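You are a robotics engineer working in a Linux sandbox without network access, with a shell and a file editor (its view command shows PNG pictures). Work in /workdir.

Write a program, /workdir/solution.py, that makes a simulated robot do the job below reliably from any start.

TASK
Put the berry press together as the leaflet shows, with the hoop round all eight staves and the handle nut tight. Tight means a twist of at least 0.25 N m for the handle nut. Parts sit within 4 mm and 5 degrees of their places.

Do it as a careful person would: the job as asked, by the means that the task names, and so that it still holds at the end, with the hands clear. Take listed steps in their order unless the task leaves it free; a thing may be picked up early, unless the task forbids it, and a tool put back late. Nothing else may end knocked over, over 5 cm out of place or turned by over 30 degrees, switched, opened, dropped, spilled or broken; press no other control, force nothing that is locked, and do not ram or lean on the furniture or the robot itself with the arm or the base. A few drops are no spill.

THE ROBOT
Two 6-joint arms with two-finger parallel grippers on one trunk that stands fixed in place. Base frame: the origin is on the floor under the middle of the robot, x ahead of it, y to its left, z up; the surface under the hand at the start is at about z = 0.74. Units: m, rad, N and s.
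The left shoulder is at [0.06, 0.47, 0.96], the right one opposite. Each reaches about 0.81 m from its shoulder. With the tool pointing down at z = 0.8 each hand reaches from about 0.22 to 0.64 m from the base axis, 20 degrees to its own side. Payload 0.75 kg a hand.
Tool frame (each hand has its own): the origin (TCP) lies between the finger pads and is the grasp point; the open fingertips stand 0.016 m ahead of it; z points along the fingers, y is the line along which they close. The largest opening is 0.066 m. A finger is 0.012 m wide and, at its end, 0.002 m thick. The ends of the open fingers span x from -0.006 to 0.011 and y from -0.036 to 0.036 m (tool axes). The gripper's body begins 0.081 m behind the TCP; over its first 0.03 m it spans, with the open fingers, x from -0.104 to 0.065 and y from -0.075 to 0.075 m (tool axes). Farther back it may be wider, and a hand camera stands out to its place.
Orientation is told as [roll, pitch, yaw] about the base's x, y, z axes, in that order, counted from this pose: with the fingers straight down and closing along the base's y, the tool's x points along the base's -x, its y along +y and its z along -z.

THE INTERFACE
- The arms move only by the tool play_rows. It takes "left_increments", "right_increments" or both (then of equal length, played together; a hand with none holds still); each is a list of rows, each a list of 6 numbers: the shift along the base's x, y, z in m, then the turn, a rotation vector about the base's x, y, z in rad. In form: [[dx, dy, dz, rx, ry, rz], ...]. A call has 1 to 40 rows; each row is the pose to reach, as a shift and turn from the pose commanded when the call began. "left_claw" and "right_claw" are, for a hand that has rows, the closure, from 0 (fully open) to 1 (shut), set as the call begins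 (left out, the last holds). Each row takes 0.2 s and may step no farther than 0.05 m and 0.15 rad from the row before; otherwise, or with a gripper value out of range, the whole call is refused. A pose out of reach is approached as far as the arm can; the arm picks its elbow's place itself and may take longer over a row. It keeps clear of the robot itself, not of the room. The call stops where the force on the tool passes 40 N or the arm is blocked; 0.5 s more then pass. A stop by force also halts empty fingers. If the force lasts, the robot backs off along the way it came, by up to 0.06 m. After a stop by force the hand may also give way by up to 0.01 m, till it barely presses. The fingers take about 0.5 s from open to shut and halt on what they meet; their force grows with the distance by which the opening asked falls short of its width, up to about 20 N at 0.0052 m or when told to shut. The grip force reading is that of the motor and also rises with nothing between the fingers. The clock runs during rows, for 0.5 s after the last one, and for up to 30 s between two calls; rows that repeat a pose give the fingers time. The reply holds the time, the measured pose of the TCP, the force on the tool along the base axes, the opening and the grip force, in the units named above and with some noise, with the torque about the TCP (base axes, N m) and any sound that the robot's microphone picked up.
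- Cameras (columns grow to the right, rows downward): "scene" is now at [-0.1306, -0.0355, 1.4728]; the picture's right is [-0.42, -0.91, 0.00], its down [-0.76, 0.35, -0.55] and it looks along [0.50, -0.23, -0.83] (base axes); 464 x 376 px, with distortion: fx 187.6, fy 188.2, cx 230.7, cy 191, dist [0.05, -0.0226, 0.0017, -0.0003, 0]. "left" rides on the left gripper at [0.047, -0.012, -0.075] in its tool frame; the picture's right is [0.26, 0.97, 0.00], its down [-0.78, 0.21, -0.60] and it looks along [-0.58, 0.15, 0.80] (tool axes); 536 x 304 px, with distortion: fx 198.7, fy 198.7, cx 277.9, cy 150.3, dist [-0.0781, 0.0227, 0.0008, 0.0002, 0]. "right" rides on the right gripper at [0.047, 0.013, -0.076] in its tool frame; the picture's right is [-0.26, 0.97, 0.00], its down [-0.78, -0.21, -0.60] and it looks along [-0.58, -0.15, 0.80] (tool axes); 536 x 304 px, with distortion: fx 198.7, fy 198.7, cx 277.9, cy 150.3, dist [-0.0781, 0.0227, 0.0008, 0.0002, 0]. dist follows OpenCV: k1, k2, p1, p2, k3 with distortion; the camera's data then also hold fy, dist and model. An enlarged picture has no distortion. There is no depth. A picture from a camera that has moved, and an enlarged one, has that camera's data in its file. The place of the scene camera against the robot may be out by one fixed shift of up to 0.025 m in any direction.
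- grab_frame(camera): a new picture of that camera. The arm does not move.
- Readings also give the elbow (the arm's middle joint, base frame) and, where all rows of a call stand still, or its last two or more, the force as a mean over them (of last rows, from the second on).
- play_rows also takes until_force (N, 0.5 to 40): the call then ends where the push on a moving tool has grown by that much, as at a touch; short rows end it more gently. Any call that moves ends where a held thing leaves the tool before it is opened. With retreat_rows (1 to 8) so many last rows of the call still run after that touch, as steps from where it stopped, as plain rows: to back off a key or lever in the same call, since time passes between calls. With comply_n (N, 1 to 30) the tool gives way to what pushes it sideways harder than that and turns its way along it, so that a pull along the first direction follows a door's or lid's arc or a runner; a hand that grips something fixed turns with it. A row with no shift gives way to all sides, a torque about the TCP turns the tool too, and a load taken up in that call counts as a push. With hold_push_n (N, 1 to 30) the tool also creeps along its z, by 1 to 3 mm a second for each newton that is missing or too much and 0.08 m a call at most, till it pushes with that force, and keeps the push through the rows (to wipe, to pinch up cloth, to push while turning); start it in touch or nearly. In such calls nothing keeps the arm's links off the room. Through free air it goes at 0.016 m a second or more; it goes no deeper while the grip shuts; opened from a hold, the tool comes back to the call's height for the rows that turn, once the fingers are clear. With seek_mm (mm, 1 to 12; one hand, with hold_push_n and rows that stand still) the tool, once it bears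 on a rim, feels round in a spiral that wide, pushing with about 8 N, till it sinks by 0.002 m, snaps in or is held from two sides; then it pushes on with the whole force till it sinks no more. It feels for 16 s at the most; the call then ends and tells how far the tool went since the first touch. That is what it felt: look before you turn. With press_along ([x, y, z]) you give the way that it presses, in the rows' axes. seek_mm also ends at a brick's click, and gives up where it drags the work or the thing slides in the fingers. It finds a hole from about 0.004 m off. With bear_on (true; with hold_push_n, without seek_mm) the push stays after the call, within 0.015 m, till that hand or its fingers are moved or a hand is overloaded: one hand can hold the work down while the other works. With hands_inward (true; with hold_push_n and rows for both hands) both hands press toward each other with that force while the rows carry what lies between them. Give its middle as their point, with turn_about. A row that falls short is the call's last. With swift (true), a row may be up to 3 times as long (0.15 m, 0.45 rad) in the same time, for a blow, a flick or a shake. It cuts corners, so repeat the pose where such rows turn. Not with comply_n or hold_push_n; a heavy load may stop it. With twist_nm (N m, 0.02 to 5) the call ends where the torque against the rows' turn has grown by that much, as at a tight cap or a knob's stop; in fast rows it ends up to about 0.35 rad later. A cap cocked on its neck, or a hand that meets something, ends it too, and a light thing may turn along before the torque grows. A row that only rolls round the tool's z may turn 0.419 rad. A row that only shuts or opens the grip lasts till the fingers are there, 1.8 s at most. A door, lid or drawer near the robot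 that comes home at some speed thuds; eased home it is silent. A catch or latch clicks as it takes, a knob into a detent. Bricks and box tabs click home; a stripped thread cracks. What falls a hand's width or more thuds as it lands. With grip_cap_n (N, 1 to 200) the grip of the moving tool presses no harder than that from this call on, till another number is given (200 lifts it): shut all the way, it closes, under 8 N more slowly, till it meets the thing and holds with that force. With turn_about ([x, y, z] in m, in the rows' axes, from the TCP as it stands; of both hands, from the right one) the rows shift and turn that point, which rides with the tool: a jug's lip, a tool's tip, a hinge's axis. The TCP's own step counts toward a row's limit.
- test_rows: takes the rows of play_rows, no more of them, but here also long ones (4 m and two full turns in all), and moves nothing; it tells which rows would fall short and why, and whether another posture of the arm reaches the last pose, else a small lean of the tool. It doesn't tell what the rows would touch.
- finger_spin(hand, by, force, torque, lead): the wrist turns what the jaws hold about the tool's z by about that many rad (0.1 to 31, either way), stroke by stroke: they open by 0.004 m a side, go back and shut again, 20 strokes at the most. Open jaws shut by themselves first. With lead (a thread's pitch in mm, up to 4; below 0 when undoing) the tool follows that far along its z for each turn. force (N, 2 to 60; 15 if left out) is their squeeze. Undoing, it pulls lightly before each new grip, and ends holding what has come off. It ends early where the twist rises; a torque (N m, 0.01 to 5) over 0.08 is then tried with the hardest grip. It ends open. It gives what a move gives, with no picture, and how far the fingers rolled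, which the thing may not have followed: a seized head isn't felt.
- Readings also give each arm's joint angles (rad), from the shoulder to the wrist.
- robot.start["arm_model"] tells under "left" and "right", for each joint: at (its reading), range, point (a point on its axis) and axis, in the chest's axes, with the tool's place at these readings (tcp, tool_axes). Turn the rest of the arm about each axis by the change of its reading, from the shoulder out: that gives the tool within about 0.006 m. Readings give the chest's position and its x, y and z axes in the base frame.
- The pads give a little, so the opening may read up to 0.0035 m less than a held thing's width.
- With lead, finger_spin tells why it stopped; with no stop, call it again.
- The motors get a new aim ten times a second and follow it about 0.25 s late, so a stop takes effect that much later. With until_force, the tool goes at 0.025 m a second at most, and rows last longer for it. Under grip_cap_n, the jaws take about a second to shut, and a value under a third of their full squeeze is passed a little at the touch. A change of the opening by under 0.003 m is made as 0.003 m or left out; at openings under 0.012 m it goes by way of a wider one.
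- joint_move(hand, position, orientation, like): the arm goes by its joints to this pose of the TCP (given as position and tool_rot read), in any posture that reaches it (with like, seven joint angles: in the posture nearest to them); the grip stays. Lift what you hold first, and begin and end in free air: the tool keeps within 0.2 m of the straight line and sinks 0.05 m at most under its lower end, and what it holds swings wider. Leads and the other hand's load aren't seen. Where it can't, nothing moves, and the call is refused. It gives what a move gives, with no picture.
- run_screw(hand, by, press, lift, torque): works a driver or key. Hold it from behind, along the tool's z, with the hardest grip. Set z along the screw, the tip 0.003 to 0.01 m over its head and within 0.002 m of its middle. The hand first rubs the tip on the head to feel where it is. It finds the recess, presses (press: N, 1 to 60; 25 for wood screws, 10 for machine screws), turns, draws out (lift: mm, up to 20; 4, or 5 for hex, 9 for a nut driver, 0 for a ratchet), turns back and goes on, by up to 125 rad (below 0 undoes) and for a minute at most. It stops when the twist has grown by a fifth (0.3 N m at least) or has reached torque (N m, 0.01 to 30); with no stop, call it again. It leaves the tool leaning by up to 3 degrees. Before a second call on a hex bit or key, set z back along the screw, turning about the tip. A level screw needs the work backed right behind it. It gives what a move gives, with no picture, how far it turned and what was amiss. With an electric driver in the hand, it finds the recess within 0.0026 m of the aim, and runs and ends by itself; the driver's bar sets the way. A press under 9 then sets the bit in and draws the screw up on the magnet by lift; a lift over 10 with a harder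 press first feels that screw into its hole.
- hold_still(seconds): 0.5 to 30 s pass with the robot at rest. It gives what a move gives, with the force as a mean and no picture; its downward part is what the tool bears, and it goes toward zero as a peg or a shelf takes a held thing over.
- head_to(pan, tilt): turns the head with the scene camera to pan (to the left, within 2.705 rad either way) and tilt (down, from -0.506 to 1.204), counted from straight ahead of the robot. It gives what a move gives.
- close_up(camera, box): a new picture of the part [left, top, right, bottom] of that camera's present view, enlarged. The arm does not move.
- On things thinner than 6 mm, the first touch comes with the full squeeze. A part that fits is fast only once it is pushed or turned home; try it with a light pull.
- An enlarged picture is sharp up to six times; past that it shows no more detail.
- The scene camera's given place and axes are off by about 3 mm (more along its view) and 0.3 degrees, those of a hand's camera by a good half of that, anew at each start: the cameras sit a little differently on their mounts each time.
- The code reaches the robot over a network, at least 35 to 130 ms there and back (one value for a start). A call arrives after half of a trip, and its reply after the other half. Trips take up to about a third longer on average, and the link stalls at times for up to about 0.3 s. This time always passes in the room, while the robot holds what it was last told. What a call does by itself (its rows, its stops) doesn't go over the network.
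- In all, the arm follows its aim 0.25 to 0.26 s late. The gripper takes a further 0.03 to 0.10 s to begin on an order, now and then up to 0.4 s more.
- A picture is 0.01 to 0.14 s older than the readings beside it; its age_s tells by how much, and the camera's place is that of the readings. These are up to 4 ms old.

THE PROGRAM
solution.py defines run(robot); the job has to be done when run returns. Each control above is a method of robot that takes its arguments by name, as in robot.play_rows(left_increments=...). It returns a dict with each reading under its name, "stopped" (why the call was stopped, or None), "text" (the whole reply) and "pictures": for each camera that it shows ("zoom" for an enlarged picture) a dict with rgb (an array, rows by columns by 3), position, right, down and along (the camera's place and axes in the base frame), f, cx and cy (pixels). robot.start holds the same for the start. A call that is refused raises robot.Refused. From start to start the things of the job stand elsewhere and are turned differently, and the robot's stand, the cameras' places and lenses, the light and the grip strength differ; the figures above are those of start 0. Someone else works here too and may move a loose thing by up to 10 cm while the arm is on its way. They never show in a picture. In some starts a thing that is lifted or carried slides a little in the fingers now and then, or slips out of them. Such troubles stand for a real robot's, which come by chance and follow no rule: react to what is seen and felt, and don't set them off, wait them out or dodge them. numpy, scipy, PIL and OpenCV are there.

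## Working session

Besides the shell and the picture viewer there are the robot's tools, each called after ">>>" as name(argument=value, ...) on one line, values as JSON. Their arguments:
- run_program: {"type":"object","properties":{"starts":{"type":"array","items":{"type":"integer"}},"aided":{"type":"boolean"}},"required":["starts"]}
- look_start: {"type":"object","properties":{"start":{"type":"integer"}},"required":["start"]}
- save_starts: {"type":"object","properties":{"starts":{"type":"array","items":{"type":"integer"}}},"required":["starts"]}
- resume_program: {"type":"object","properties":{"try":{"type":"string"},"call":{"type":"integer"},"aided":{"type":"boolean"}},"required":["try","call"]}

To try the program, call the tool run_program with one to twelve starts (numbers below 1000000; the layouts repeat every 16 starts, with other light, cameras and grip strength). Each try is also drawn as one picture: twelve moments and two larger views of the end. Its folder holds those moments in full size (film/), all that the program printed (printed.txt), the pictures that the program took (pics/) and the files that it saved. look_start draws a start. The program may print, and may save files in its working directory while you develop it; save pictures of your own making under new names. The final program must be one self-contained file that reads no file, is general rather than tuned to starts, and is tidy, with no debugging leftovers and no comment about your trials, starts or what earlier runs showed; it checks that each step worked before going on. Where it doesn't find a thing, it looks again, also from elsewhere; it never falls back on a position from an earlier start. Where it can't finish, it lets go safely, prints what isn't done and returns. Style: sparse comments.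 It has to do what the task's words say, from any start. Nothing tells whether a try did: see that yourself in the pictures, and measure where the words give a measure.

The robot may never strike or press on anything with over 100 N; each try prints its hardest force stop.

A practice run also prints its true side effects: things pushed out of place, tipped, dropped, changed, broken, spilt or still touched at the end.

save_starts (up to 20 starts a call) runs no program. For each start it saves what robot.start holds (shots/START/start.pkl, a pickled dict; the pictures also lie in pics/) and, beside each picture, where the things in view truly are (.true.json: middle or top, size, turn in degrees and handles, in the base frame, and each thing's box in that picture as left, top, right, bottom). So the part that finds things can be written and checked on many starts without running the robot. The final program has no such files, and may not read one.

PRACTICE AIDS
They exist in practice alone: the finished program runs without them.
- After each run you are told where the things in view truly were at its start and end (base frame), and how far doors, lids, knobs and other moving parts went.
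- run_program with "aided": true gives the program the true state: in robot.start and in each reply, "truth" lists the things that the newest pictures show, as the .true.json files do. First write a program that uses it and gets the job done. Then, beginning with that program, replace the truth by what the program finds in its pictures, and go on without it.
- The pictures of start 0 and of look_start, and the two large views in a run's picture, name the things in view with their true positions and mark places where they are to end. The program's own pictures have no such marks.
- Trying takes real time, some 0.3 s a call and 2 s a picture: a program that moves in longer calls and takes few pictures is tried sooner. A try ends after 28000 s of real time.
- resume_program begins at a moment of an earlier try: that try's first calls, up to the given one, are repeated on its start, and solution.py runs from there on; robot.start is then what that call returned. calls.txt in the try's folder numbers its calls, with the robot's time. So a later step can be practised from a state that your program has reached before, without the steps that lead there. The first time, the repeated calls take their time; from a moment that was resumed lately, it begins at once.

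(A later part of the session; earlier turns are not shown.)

>>> run_program(starts=[129,130,133,135,136,137])

```text
start 129: the program ran to its end; ended at 1156 s after 922 calls; force stops 0; side effects: none; picture: runs/054_start129/film.png
truly, at the start (base frame, m): screw sleeve middle [0.392, 0.027, 0.775], turned 28.0 degrees; oak pressing disc middle [0.3, -0.365, 0.754], turned 83.0 degrees; spacer block middle [0.355, 0.227, 0.749], turned 18.0 degrees; spacer block middle [0.483, 0.356, 0.749], turned 106.0 degrees; thrust head middle [0.274, -0.505, 0.748], turned -170.0 degrees; brass ring middle [0.362, -0.481, 0.744], turned -69.0 degrees; basket stave middle [0.317, 0.042, 0.79], turned 66.0 degrees; basket stave middle [0.254, -0.075, 0.79], turned 109.0 degrees; basket stave middle [0.602, -0.146, 0.79], turned -49.0 degrees; basket stave middle [0.309, -0.182, 0.79], turned -87.0 degrees; basket stave middle [0.468, -0.011, 0.79], turned -23.0 degrees; basket stave middle [0.515, -0.057, 0.79], turned 77.0 degrees; basket stave middle [0.314, -0.071, 0.79], turned -35.0 degrees; basket stave middle [0.656, -0.104, 0.79], turned -78.0 degrees; iron hoop middle [0.521, -0.504, 0.748], turned -106.0 degrees; handle nut middle [0.312, -0.25, 0.752], turned -142.0 degrees
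truly, at the end (base frame, m): screw sleeve middle [0.445, -0.15, 0.811], turned -55.0 degrees; oak pressing disc middle [0.446, -0.15, 0.86], turned -93.0 degrees; spacer block middle [0.445, -0.15, 0.883], turned -104.0 degrees; spacer block middle [0.446, -0.149, 0.901], turned 178.0 degrees; thrust head middle [0.444, -0.15, 0.918], turned 0.0 degrees; brass ring middle [0.446, -0.15, 0.93], turned 108.0 degrees; basket stave middle [0.387, -0.15, 0.826], turned 0.0 degrees; basket stave middle [0.485, -0.11, 0.826], turned 45.0 degrees; basket stave middle [0.445, -0.092, 0.826], turned -90.0 degrees; basket stave middle [0.502, -0.15, 0.826], turned 0.0 degrees; basket stave middle [0.403, -0.109, 0.826], turned -45.0 degrees; basket stave middle [0.445, -0.208, 0.826], turned 90.0 degrees; basket stave middle [0.486, -0.191, 0.826], turned -45.0 degrees; basket stave middle [0.404, -0.192, 0.826], turned 45.0 degrees; iron hoop middle [0.444, -0.151, 0.864], turned -87.0 degrees; handle nut middle [0.445, -0.15, 0.946], turned -123.0 degrees
The press is together and its handle nut is tight.

start 130: the program ran to its end; ended at 1272 s after 998 calls; force stops 0; side effects: none; picture: runs/054_start130/film.png
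truly, at the start (base frame, m): screw sleeve middle [0.301, -0.112, 0.775], turned 132.0 degrees; oak pressing disc middle [0.311, -0.348, 0.754], turned 42.0 degrees; spacer block middle [0.553, -0.072, 0.749], turned 51.0 degrees; spacer block middle [0.288, 0.354, 0.749], turned 100.0 degrees; thrust head middle [0.556, -0.273, 0.748], turned -87.0 degrees; brass ring middle [0.272, -0.527, 0.744], turned -62.0 degrees; basket stave middle [0.388, 0.199, 0.79], turned 160.0 degrees; basket stave middle [0.313, 0.012, 0.79], turned -156.0 degrees; basket stave middle [0.42, -0.032, 0.79], turned -156.0 degrees; basket stave middle [0.626, 0.082, 0.79], turned -70.0 degrees; basket stave middle [0.383, 0.039, 0.79], turned -19.0 degrees; basket stave middle [0.29, 0.211, 0.79], turned 109.0 degrees; basket stave middle [0.559, 0.304, 0.79], turned -107.0 degrees; basket stave middle [0.372, 0.114, 0.79], turned 160.0 degrees; iron hoop middle [0.542, -0.448, 0.748], turned -90.0 degrees; handle nut middle [0.296, 0.092, 0.752], turned 165.0 degrees
truly, at the end (base frame, m): screw sleeve middle [0.445, -0.149, 0.811], turned 22.0 degrees; oak pressing disc middle [0.446, -0.15, 0.86], turned -157.0 degrees; spacer block middle [0.445, -0.149, 0.901], turned 46.0 degrees; spacer block middle [0.446, -0.15, 0.883], turned -16.0 degrees; thrust head middle [0.446, -0.15, 0.918], turned -177.0 degrees; brass ring middle [0.445, -0.151, 0.93], turned 134.0 degrees; basket stave middle [0.387, -0.15, 0.826], turned 0.0 degrees; basket stave middle [0.503, -0.15, 0.826], turned -180.0 degrees; basket stave middle [0.486, -0.191, 0.826], turned 135.0 degrees; basket stave middle [0.404, -0.191, 0.826], turned -135.0 degrees; basket stave middle [0.445, -0.093, 0.826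], turned -90.0 degrees; basket stave middle [0.445, -0.207, 0.826], turned -90.0 degrees; basket stave middle [0.405, -0.11, 0.826], turned -45.0 degrees; basket stave middle [0.486, -0.109, 0.826], turned 45.0 degrees; iron hoop middle [0.445, -0.15, 0.864], turned -87.0 degrees; handle nut middle [0.445, -0.15, 0.946], turned 128.0 degrees
The press is together and its handle nut is tight.

start 133: the program ran to its end; ended at 1254 s after 1071 calls; force stops 1, the hardest at 40 N; side effects: none; picture: runs/054_start133/film.png
truly, at the start (base frame, m): screw sleeve middle [0.363, 0.148, 0.775], turned 88.0 degrees; oak pressing disc middle [0.332, -0.416, 0.754], turned 88.0 degrees; spacer block middle [0.29, -0.038, 0.749], turned 175.0 degrees; spacer block middle [0.321, 0.24, 0.749], turned -127.0 degrees; thrust head middle [0.448, -0.663, 0.748], turned 172.0 degrees; brass ring middle [0.374, -0.59, 0.744], turned -76.0 degrees; basket stave middle [0.341, 0.052, 0.79], turned -178.0 degrees; basket stave middle [0.449, 0.231, 0.79], turned 46.0 degrees; basket stave middle [0.605, 0.205, 0.79], turned -102.0 degrees; basket stave middle [0.424, -0.107, 0.79], turned 162.0 degrees; basket stave middle [0.37, -0.035, 0.79], turned -113.0 degrees; basket stave middle [0.565, 0.01, 0.79], turned -129.0 degrees; basket stave middle [0.564, -0.165, 0.79], turned -72.0 degrees; basket stave middle [0.555, -0.211, 0.79], turned 93.0 degrees; iron hoop middle [0.535, -0.415, 0.748], turned 80.0 degrees; handle nut middle [0.287, -0.165, 0.752], turned 66.0 degrees
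truly, at the end (base frame, m): screw sleeve middle [0.446, -0.25, 0.811], turned 138.0 degrees; oak pressing disc middle [0.446, -0.25, 0.86], turned 29.0 degrees; spacer block middle [0.446, -0.25, 0.883], turned 173.0 degrees; spacer block middle [0.446, -0.249, 0.901], turned -105.0 degrees; thrust head middle [0.445, -0.25, 0.918], turned 163.0 degrees; brass ring middle [0.444, -0.25, 0.93], turned -6.0 degrees; basket stave middle [0.445, -0.307, 0.826], turned -90.0 degrees; basket stave middle [0.486, -0.291, 0.826], turned -45.0 degrees; basket stave middle [0.404, -0.291, 0.826], turned -135.0 degrees; basket stave middle [0.503, -0.25, 0.826], turned 180.0 degrees; basket stave middle [0.445, -0.192, 0.826], turned -90.0 degrees; basket stave middle [0.387, -0.25, 0.826], turned -180.0 degrees; basket stave middle [0.486, -0.209, 0.826], turned 45.0 degrees; basket stave middle [0.404, -0.209, 0.826], turned 135.0 degrees; iron hoop middle [0.445, -0.25, 0.864], turned 93.0 degrees; handle nut middle [0.445, -0.25, 0.946], turned -45.0 degrees
The press is together and its handle nut is tight.

start 135: the program ran to its end; ended at 1172 s after 867 calls; force stops 0; side effects: none; picture: runs/054_start135/film.png
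truly, at the start (base frame, m): screw sleeve middle [0.295, 0.046, 0.775], turned -158.0 degrees; oak pressing disc middle [0.373, -0.412, 0.754], turned 80.0 degrees; spacer block middle [0.299, -0.108, 0.749], turned 102.0 degrees; spacer block middle [0.284, 0.226, 0.749], turned 148.0 degrees; thrust head middle [0.354, -0.534, 0.748], turned -87.0 degrees; brass ring middle [0.307, -0.598, 0.744], turned -97.0 degrees; basket stave middle [0.615, -0.086, 0.79], turned -80.0 degrees; basket stave middle [0.329, -0.046, 0.79], turned -68.0 degrees; basket stave middle [0.417, -0.073, 0.79], turned 86.0 degrees; basket stave middle [0.6, 0.195, 0.79], turned -25.0 degrees; basket stave middle [0.298, 0.116, 0.79], turned 134.0 degrees; basket stave middle [0.6, -0.185, 0.79], turned -131.0 degrees; basket stave middle [0.615, -0.271, 0.79], turned 38.0 degrees; basket stave middle [0.482, -0.341, 0.79], turned 173.0 degrees; iron hoop middle [0.532, -0.487, 0.748], turned -97.0 degrees; handle nut middle [0.328, -0.262, 0.752], turned 93.0 degrees
truly, at the end (base frame, m): screw sleeve middle [0.446, -0.199, 0.811], turned 163.0 degrees; oak pressing disc middle [0.445, -0.199, 0.86], turned -23.0 degrees; spacer block middle [0.446, -0.199, 0.883], turned 51.0 degrees; spacer block middle [0.446, -0.199, 0.901], turned -29.0 degrees; thrust head middle [0.446, -0.2, 0.918], turned 155.0 degrees; brass ring middle [0.446, -0.2, 0.93], turned 104.0 degrees; basket stave middle [0.404, -0.241, 0.826], turned 45.0 degrees; basket stave middle [0.486, -0.241, 0.826], turned -44.0 degrees; basket stave middle [0.486, -0.159, 0.826], turned 45.0 degrees; basket stave middle [0.445, -0.257, 0.826], turned -90.0 degrees; basket stave middle [0.445, -0.142, 0.826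], turned 90.0 degrees; basket stave middle [0.387, -0.2, 0.826], turned -179.0 degrees; basket stave middle [0.404, -0.159, 0.826], turned 135.0 degrees; basket stave middle [0.503, -0.2, 0.826], turned 0.0 degrees; iron hoop middle [0.445, -0.2, 0.864], turned -87.0 degrees; handle nut middle [0.445, -0.2, 0.946], turned -50.0 degrees
The press is together and its handle nut is tight.

start 136: the program ran to its end; ended at 1381 s after 1116 calls; force stops 0; side effects: none; picture: runs/054_start136/film.png
truly, at the start (base frame, m): screw sleeve middle [0.43, -0.005, 0.775], turned 3.0 degrees; oak pressing disc middle [0.341, -0.371, 0.754], turned -172.0 degrees; spacer block middle [0.286, 0.217, 0.749], turned 175.0 degrees; spacer block middle [0.622, 0.051, 0.749], turned -55.0 degrees; thrust head middle [0.509, -0.62, 0.748], turned -142.0 degrees; brass ring middle [0.303, -0.541, 0.744], turned -55.0 degrees; basket stave middle [0.285, 0.11, 0.79], turned 160.0 degrees; basket stave middle [0.631, -0.047, 0.79], turned 167.0 degrees; basket stave middle [0.46, 0.35, 0.79], turned -19.0 degrees; basket stave middle [0.371, 0.073, 0.79], turned -168.0 degrees; basket stave middle [0.369, 0.141, 0.79], turned -96.0 degrees; basket stave middle [0.698, 0.049, 0.79], turned 92.0 degrees; basket stave middle [0.37, 0.249, 0.79], turned -136.0 degrees; basket stave middle [0.414, 0.338, 0.79], turned 89.0 degrees; iron hoop middle [0.521, -0.384, 0.748], turned -122.0 degrees; handle nut middle [0.283, -0.045, 0.752], turned 97.0 degrees
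truly, at the end (base frame, m): screw sleeve middle [0.446, -0.149, 0.811], turned -2.0 degrees; oak pressing disc middle [0.446, -0.149, 0.86], turned 58.0 degrees; spacer block middle [0.446, -0.149, 0.883], turned -143.0 degrees; spacer block middle [0.446, -0.149, 0.901], turned 53.0 degrees; thrust head middle [0.446, -0.15, 0.918], turned 129.0 degrees; brass ring middle [0.445, -0.15, 0.93], turned -105.0 degrees; basket stave middle [0.486, -0.109, 0.826], turned -135.0 degrees; basket stave middle [0.503, -0.15, 0.826], turned -180.0 degrees; basket stave middle [0.445, -0.208, 0.826], turned 90.0 degrees; basket stave middle [0.445, -0.093, 0.826], turned 91.0 degrees; basket stave middle [0.388, -0.15, 0.826], turned -180.0 degrees; basket stave middle [0.404, -0.191, 0.826], turned -135.0 degrees; basket stave middle [0.405, -0.109, 0.826], turned 135.0 degrees; basket stave middle [0.486, -0.191, 0.826], turned -45.0 degrees; iron hoop middle [0.446, -0.15, 0.864], turned 93.0 degrees; handle nut middle [0.445, -0.15, 0.946], turned -51.0 degrees
The press is together and its handle nut is tight.

start 137: the program ran to its end; ended at 1257 s after 984 calls; force stops 0; side effects: none; picture: runs/054_start137/film.png
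truly, at the start (base frame, m): screw sleeve middle [0.41, 0.025, 0.775], turned 24.0 degrees; oak pressing disc middle [0.558, -0.625, 0.754], turned -10.0 degrees; spacer block middle [0.66, -0.189, 0.749], turned -165.0 degrees; spacer block middle [0.32, 0.044, 0.749], turned -156.0 degrees; thrust head middle [0.344, -0.464, 0.748], turned 18.0 degrees; brass ring middle [0.361, -0.617, 0.744], turned -62.0 degrees; basket stave middle [0.599, -0.131, 0.79], turned 169.0 degrees; basket stave middle [0.305, -0.186, 0.79], turned 152.0 degrees; basket stave middle [0.702, 0.22, 0.79], turned -3.0 degrees; basket stave middle [0.385, -0.089, 0.79], turned -128.0 degrees; basket stave middle [0.654, -0.051, 0.79], turned 172.0 degrees; basket stave middle [0.65, 0.056, 0.79], turned -78.0 degrees; basket stave middle [0.33, -0.255, 0.79], turned 87.0 degrees; basket stave middle [0.434, 0.1, 0.79], turned 165.0 degrees; iron hoop middle [0.539, -0.411, 0.748], turned 23.0 degrees; handle nut middle [0.471, -0.059, 0.752], turned -14.0 degrees
truly, at the end (base frame, m): screw sleeve middle [0.495, -0.199, 0.811], turned 12.0 degrees; oak pressing disc middle [0.495, -0.201, 0.86], turned 0.0 degrees; spacer block middle [0.495, -0.2, 0.901], turned 166.0 degrees; spacer block middle [0.494, -0.2, 0.883], turned 152.0 degrees; thrust head middle [0.495, -0.2, 0.918], turned 171.0 degrees; brass ring middle [0.495, -0.2, 0.93], turned -63.0 degrees; basket stave middle [0.553, -0.2, 0.826], turned -180.0 degrees; basket stave middle [0.536, -0.241, 0.826], turned -45.0 degrees; basket stave middle [0.495, -0.258, 0.826], turned -90.0 degrees; basket stave middle [0.495, -0.142, 0.826], turned -90.0 degrees; basket stave middle [0.454, -0.159, 0.826], turned 135.0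 degrees; basket stave middle [0.454, -0.242, 0.826], turned -134.0 degrees; basket stave middle [0.536, -0.159, 0.826], turned -135.0 degrees; basket stave middle [0.437, -0.2, 0.826], turned -180.0 degrees; iron hoop middle [0.495, -0.2, 0.864], turned 93.0 degrees; handle nut middle [0.495, -0.2, 0.946], turned -49.0 degrees
The press is together and its handle nut is tight.
```

```bash
cd /workdir; for d in runs/054_*; do stat -c '%y' $d/printed.txt | cut -c12-19; done
```

```text
07:06:08
07:07:44
07:08:22
07:04:41
07:10:11
07:07:33
```

>>> run_program(starts=[138,139,142,150])

```text
start 138: the program ran to its end; ended at 1395 s after 1170 calls; force stops 0; side effects: none; picture: runs/055_start138/film.png
truly, at the start (base frame, m): screw sleeve middle [0.288, 0.075, 0.775], turned 45.0 degrees; oak pressing disc middle [0.301, -0.381, 0.754], turned -93.0 degrees; spacer block middle [0.623, 0.079, 0.749], turned 100.0 degrees; spacer block middle [0.293, 0.182, 0.749], turned -69.0 degrees; thrust head middle [0.329, -0.739, 0.748], turned -21.0 degrees; brass ring middle [0.455, -0.56, 0.744], turned -119.0 degrees; basket stave middle [0.3, 0.013, 0.79], turned -119.0 degrees; basket stave middle [0.386, 0.188, 0.79], turned 171.0 degrees; basket stave middle [0.613, 0.149, 0.758], turned 64.0 degrees; basket stave middle [0.553, -0.117, 0.79], turned -10.0 degrees; basket stave middle [0.349, 0.27, 0.79], turned 9.0 degrees; basket stave middle [0.424, 0.276, 0.79], turned -169.0 degrees; basket stave middle [0.303, -0.2, 0.79], turned -109.0 degrees; basket stave middle [0.577, -0.06, 0.79], turned 87.0 degrees; iron hoop middle [0.556, -0.407, 0.748], turned -90.0 degrees; handle nut middle [0.398, -0.036, 0.752], turned -24.0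 degrees
truly, at the end (base frame, m): screw sleeve middle [0.445, -0.201, 0.811], turned -47.0 degrees; oak pressing disc middle [0.445, -0.2, 0.86], turned 67.0 degrees; spacer block middle [0.445, -0.199, 0.901], turned -125.0 degrees; spacer block middle [0.445, -0.199, 0.883], turned -165.0 degrees; thrust head middle [0.445, -0.201, 0.918], turned -13.0 degrees; brass ring middle [0.446, -0.2, 0.93], turned -55.0 degrees; basket stave middle [0.445, -0.142, 0.826], turned 90.0 degrees; basket stave middle [0.405, -0.241, 0.826], turned 45.0 degrees; basket stave middle [0.445, -0.257, 0.826], turned 90.0 degrees; basket stave middle [0.503, -0.2, 0.826], turned 0.0 degrees; basket stave middle [0.405, -0.159, 0.826], turned 135.0 degrees; basket stave middle [0.387, -0.2, 0.826], turned -180.0 degrees; basket stave middle [0.486, -0.241, 0.826], turned -44.0 degrees; basket stave middle [0.486, -0.158, 0.826], turned 46.0 degrees; iron hoop middle [0.446, -0.2, 0.864], turned -87.0 degrees; handle nut middle [0.445, -0.2, 0.946], turned -54.0 degrees
The press is together and its handle nut is tight.

start 139: the program ran to its end; ended at 1254 s after 1019 calls; force stops 0; side effects: none; picture: runs/055_start139/film.png
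truly, at the start (base frame, m): screw sleeve middle [0.328, 0.208, 0.775], turned -26.0 degrees; oak pressing disc middle [0.381, -0.208, 0.754], turned -106.0 degrees; spacer block middle [0.36, 0.061, 0.749], turned 66.0 degrees; spacer block middle [0.684, 0.308, 0.749], turned -169.0 degrees; thrust head middle [0.357, -0.342, 0.748], turned 57.0 degrees; brass ring middle [0.52, -0.507, 0.744], turned -97.0 degrees; basket stave middle [0.397, 0.196, 0.79], turned 27.0 degrees; basket stave middle [0.425, 0.261, 0.79], turned 155.0 degrees; basket stave middle [0.521, 0.458, 0.746], turned -163.0 degrees; basket stave middle [0.318, -0.074, 0.79], turned -173.0 degrees; basket stave middle [0.497, 0.09, 0.79], turned -106.0 degrees; basket stave middle [0.454, 0.423, 0.746], turned -126.0 degrees; basket stave middle [0.339, -0.004, 0.79], turned -114.0 degrees; basket stave middle [0.429, 0.415, 0.79], turned -162.0 degrees; iron hoop middle [0.569, -0.355, 0.748], turned -162.0 degrees; handle nut middle [0.602, -0.133, 0.752], turned 29.0 degrees
truly, at the end (base frame, m): screw sleeve middle [0.495, -0.05, 0.811], turned -83.0 degrees; oak pressing disc middle [0.381, -0.208, 0.754], turned -106.0 degrees; spacer block middle [0.36, 0.062, 0.749], turned 66.0 degrees; spacer block middle [0.684, 0.308, 0.749], turned -169.0 degrees; thrust head middle [0.357, -0.342, 0.748], turned 57.0 degrees; brass ring middle [0.52, -0.507, 0.744], turned -97.0 degrees; basket stave middle [0.454, -0.009, 0.826], turned -45.0 degrees; basket stave middle [0.536, -0.009, 0.826], turned 45.0 degrees; basket stave middle [0.521, 0.458, 0.746], turned -163.0 degrees; basket stave middle [0.553, -0.05, 0.826], turned -180.0 degrees; basket stave middle [0.495, 0.008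, 0.826], turned -90.0 degrees; basket stave middle [0.329, 0.035, 0.759], turned -134.0 degrees; basket stave middle [0.536, -0.091, 0.826], turned -45.0 degrees; basket stave middle [0.437, -0.05, 0.826], turned 0.0 degrees; iron hoop middle [0.569, -0.355, 0.748], turned -162.0 degrees; handle nut middle [0.592, -0.133, 0.752], turned 34.0 degrees
Not done: 2 x stave not fitted; 1 x hoop not fitted; 1 x pressing disc not fitted; 1 x spacer not fitted; 1 x spacer not fitted; 1 x thrust head not fitted; 1 x brass ring not fitted; 1 x handle nut not fitted; the handle nut is not tight. Last setback: the stave is not where it was.

start 142: the program ran to its end; ended at 1205 s after 997 calls; force stops 0; side effects: none; picture: runs/055_start142/film.png
truly, at the start (base frame, m): screw sleeve middle [0.356, 0.203, 0.775], turned 70.0 degrees; oak pressing disc middle [0.277, -0.364, 0.754], turned 86.0 degrees; spacer block middle [0.285, 0.103, 0.749], turned 50.0 degrees; spacer block middle [0.561, 0.009, 0.749], turned -128.0 degrees; thrust head middle [0.302, -0.585, 0.748], turned 135.0 degrees; brass ring middle [0.458, -0.598, 0.744], turned -81.0 degrees; basket stave middle [0.618, -0.181, 0.79], turned 173.0 degrees; basket stave middle [0.601, -0.115, 0.79], turned 89.0 degrees; basket stave middle [0.691, 0.163, 0.79], turned -26.0 degrees; basket stave middle [0.37, 0.297, 0.79], turned -114.0 degrees; basket stave middle [0.435, 0.345, 0.79], turned 3.0 degrees; basket stave middle [0.556, -0.076, 0.79], turned -84.0 degrees; basket stave middle [0.324, -0.024, 0.79], turned -10.0 degrees; basket stave middle [0.531, 0.337, 0.746], turned -117.0 degrees; iron hoop middle [0.433, -0.36, 0.748], turned -93.0 degrees; handle nut middle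 [0.597, -0.296, 0.752], turned 21.0 degrees
truly, at the end (base frame, m): screw sleeve middle [0.446, -0.15, 0.811], turned 129.0 degrees; oak pressing disc middle [0.446, -0.15, 0.86], turned -15.0 degrees; spacer block middle [0.445, -0.15, 0.883], turned -25.0 degrees; spacer block middle [0.446, -0.15, 0.901], turned -162.0 degrees; thrust head middle [0.446, -0.15, 0.918], turned 58.0 degrees; brass ring middle [0.445, -0.15, 0.93], turned 149.0 degrees; basket stave middle [0.388, -0.15, 0.826], turned -180.0 degrees; basket stave middle [0.445, -0.208, 0.826], turned 90.0 degrees; basket stave middle [0.404, -0.191, 0.826], turned 45.0 degrees; basket stave middle [0.404, -0.109, 0.826], turned 135.0 degrees; basket stave middle [0.485, -0.109, 0.826], turned 45.0 degrees; basket stave middle [0.486, -0.191, 0.826], turned -44.0 degrees; basket stave middle [0.503, -0.15, 0.826], turned 1.0 degrees; basket stave middle [0.445, -0.093, 0.826], turned 90.0 degrees; iron hoop middle [0.446, -0.151, 0.864], turned 94.0 degrees; handle nut middle [0.445, -0.15, 0.946], turned -47.0 degrees
The press is together and its handle nut is tight.

start 150: the program ran to its end; ended at 1448 s after 1130 calls; force stops 0; side effects: none; picture: runs/055_start150/film.png
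truly, at the start (base frame, m): screw sleeve middle [0.572, 0.167, 0.775], turned -116.0 degrees; oak pressing disc middle [0.346, -0.33, 0.754], turned -61.0 degrees; spacer block middle [0.612, 0.082, 0.749], turned 123.0 degrees; spacer block middle [0.322, 0.302, 0.749], turned -21.0 degrees; thrust head middle [0.3, -0.523, 0.748], turned -153.0 degrees; brass ring middle [0.44, -0.601, 0.744], turned -121.0 degrees; basket stave middle [0.277, 0.075, 0.79], turned 17.0 degrees; basket stave middle [0.26, -0.15, 0.746], turned 8.0 degrees; basket stave middle [0.283, -0.086, 0.79], turned -41.0 degrees; basket stave middle [0.35, 0.217, 0.79], turned -90.0 degrees; basket stave middle [0.298, 0.16, 0.79], turned -53.0 degrees; basket stave middle [0.608, -0.117, 0.79], turned -140.0 degrees; basket stave middle [0.415, 0.316, 0.79], turned -82.0 degrees; basket stave middle [0.493, 0.34, 0.79], turned -101.0 degrees; iron hoop middle [0.53, -0.399, 0.748], turned -6.0 degrees; handle nut middle [0.388, 0.003, 0.752], turned -93.0 degrees
truly, at the end (base frame, m): screw sleeve middle [0.445, -0.15, 0.811], turned -162.0 degrees; oak pressing disc middle [0.445, -0.149, 0.86], turned 153.0 degrees; spacer block middle [0.445, -0.15, 0.901], turned -112.0 degrees; spacer block middle [0.445, -0.149, 0.883], turned -91.0 degrees; thrust head middle [0.445, -0.15, 0.918], turned 34.0 degrees; brass ring middle [0.445, -0.15, 0.93], turned 118.0 degrees; basket stave middle [0.486, -0.109, 0.826], turned -135.0 degrees; basket stave middle [0.387, -0.15, 0.826], turned 0.0 degrees; basket stave middle [0.503, -0.15, 0.826], turned -180.0 degrees; basket stave middle [0.445, -0.208, 0.826], turned 91.0 degrees; basket stave middle [0.445, -0.092, 0.826], turned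 -90.0 degrees; basket stave middle [0.404, -0.191, 0.826], turned -135.0 degrees; basket stave middle [0.486, -0.191, 0.826], turned 135.0 degrees; basket stave middle [0.404, -0.109, 0.826], turned 135.0 degrees; iron hoop middle [0.445, -0.149, 0.864], turned -87.0 degrees; handle nut middle [0.445, -0.15, 0.946], turned 22.0 degrees
The press is together and its handle nut is tight.
```

```bash
cd /workdir; cmp solution.py runs/055_start139/solution.py && cmp solution.py runs/054_start129/solution.py && echo same; grep -c -E "open\(|pickle|truth" solution.py
```

```text
same
0
```

View /workdir/runs/055_start139/film.png

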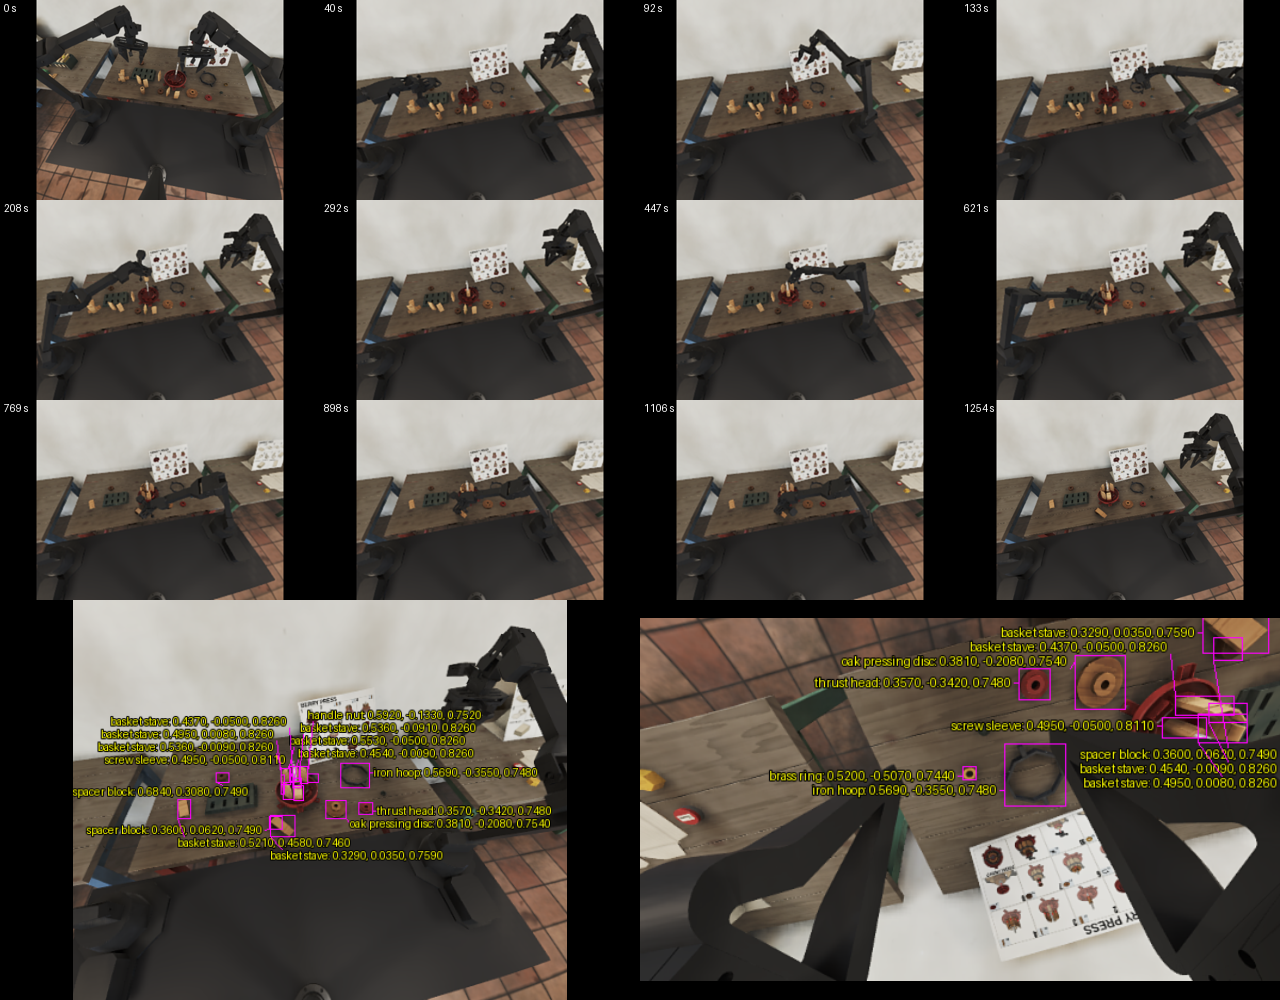

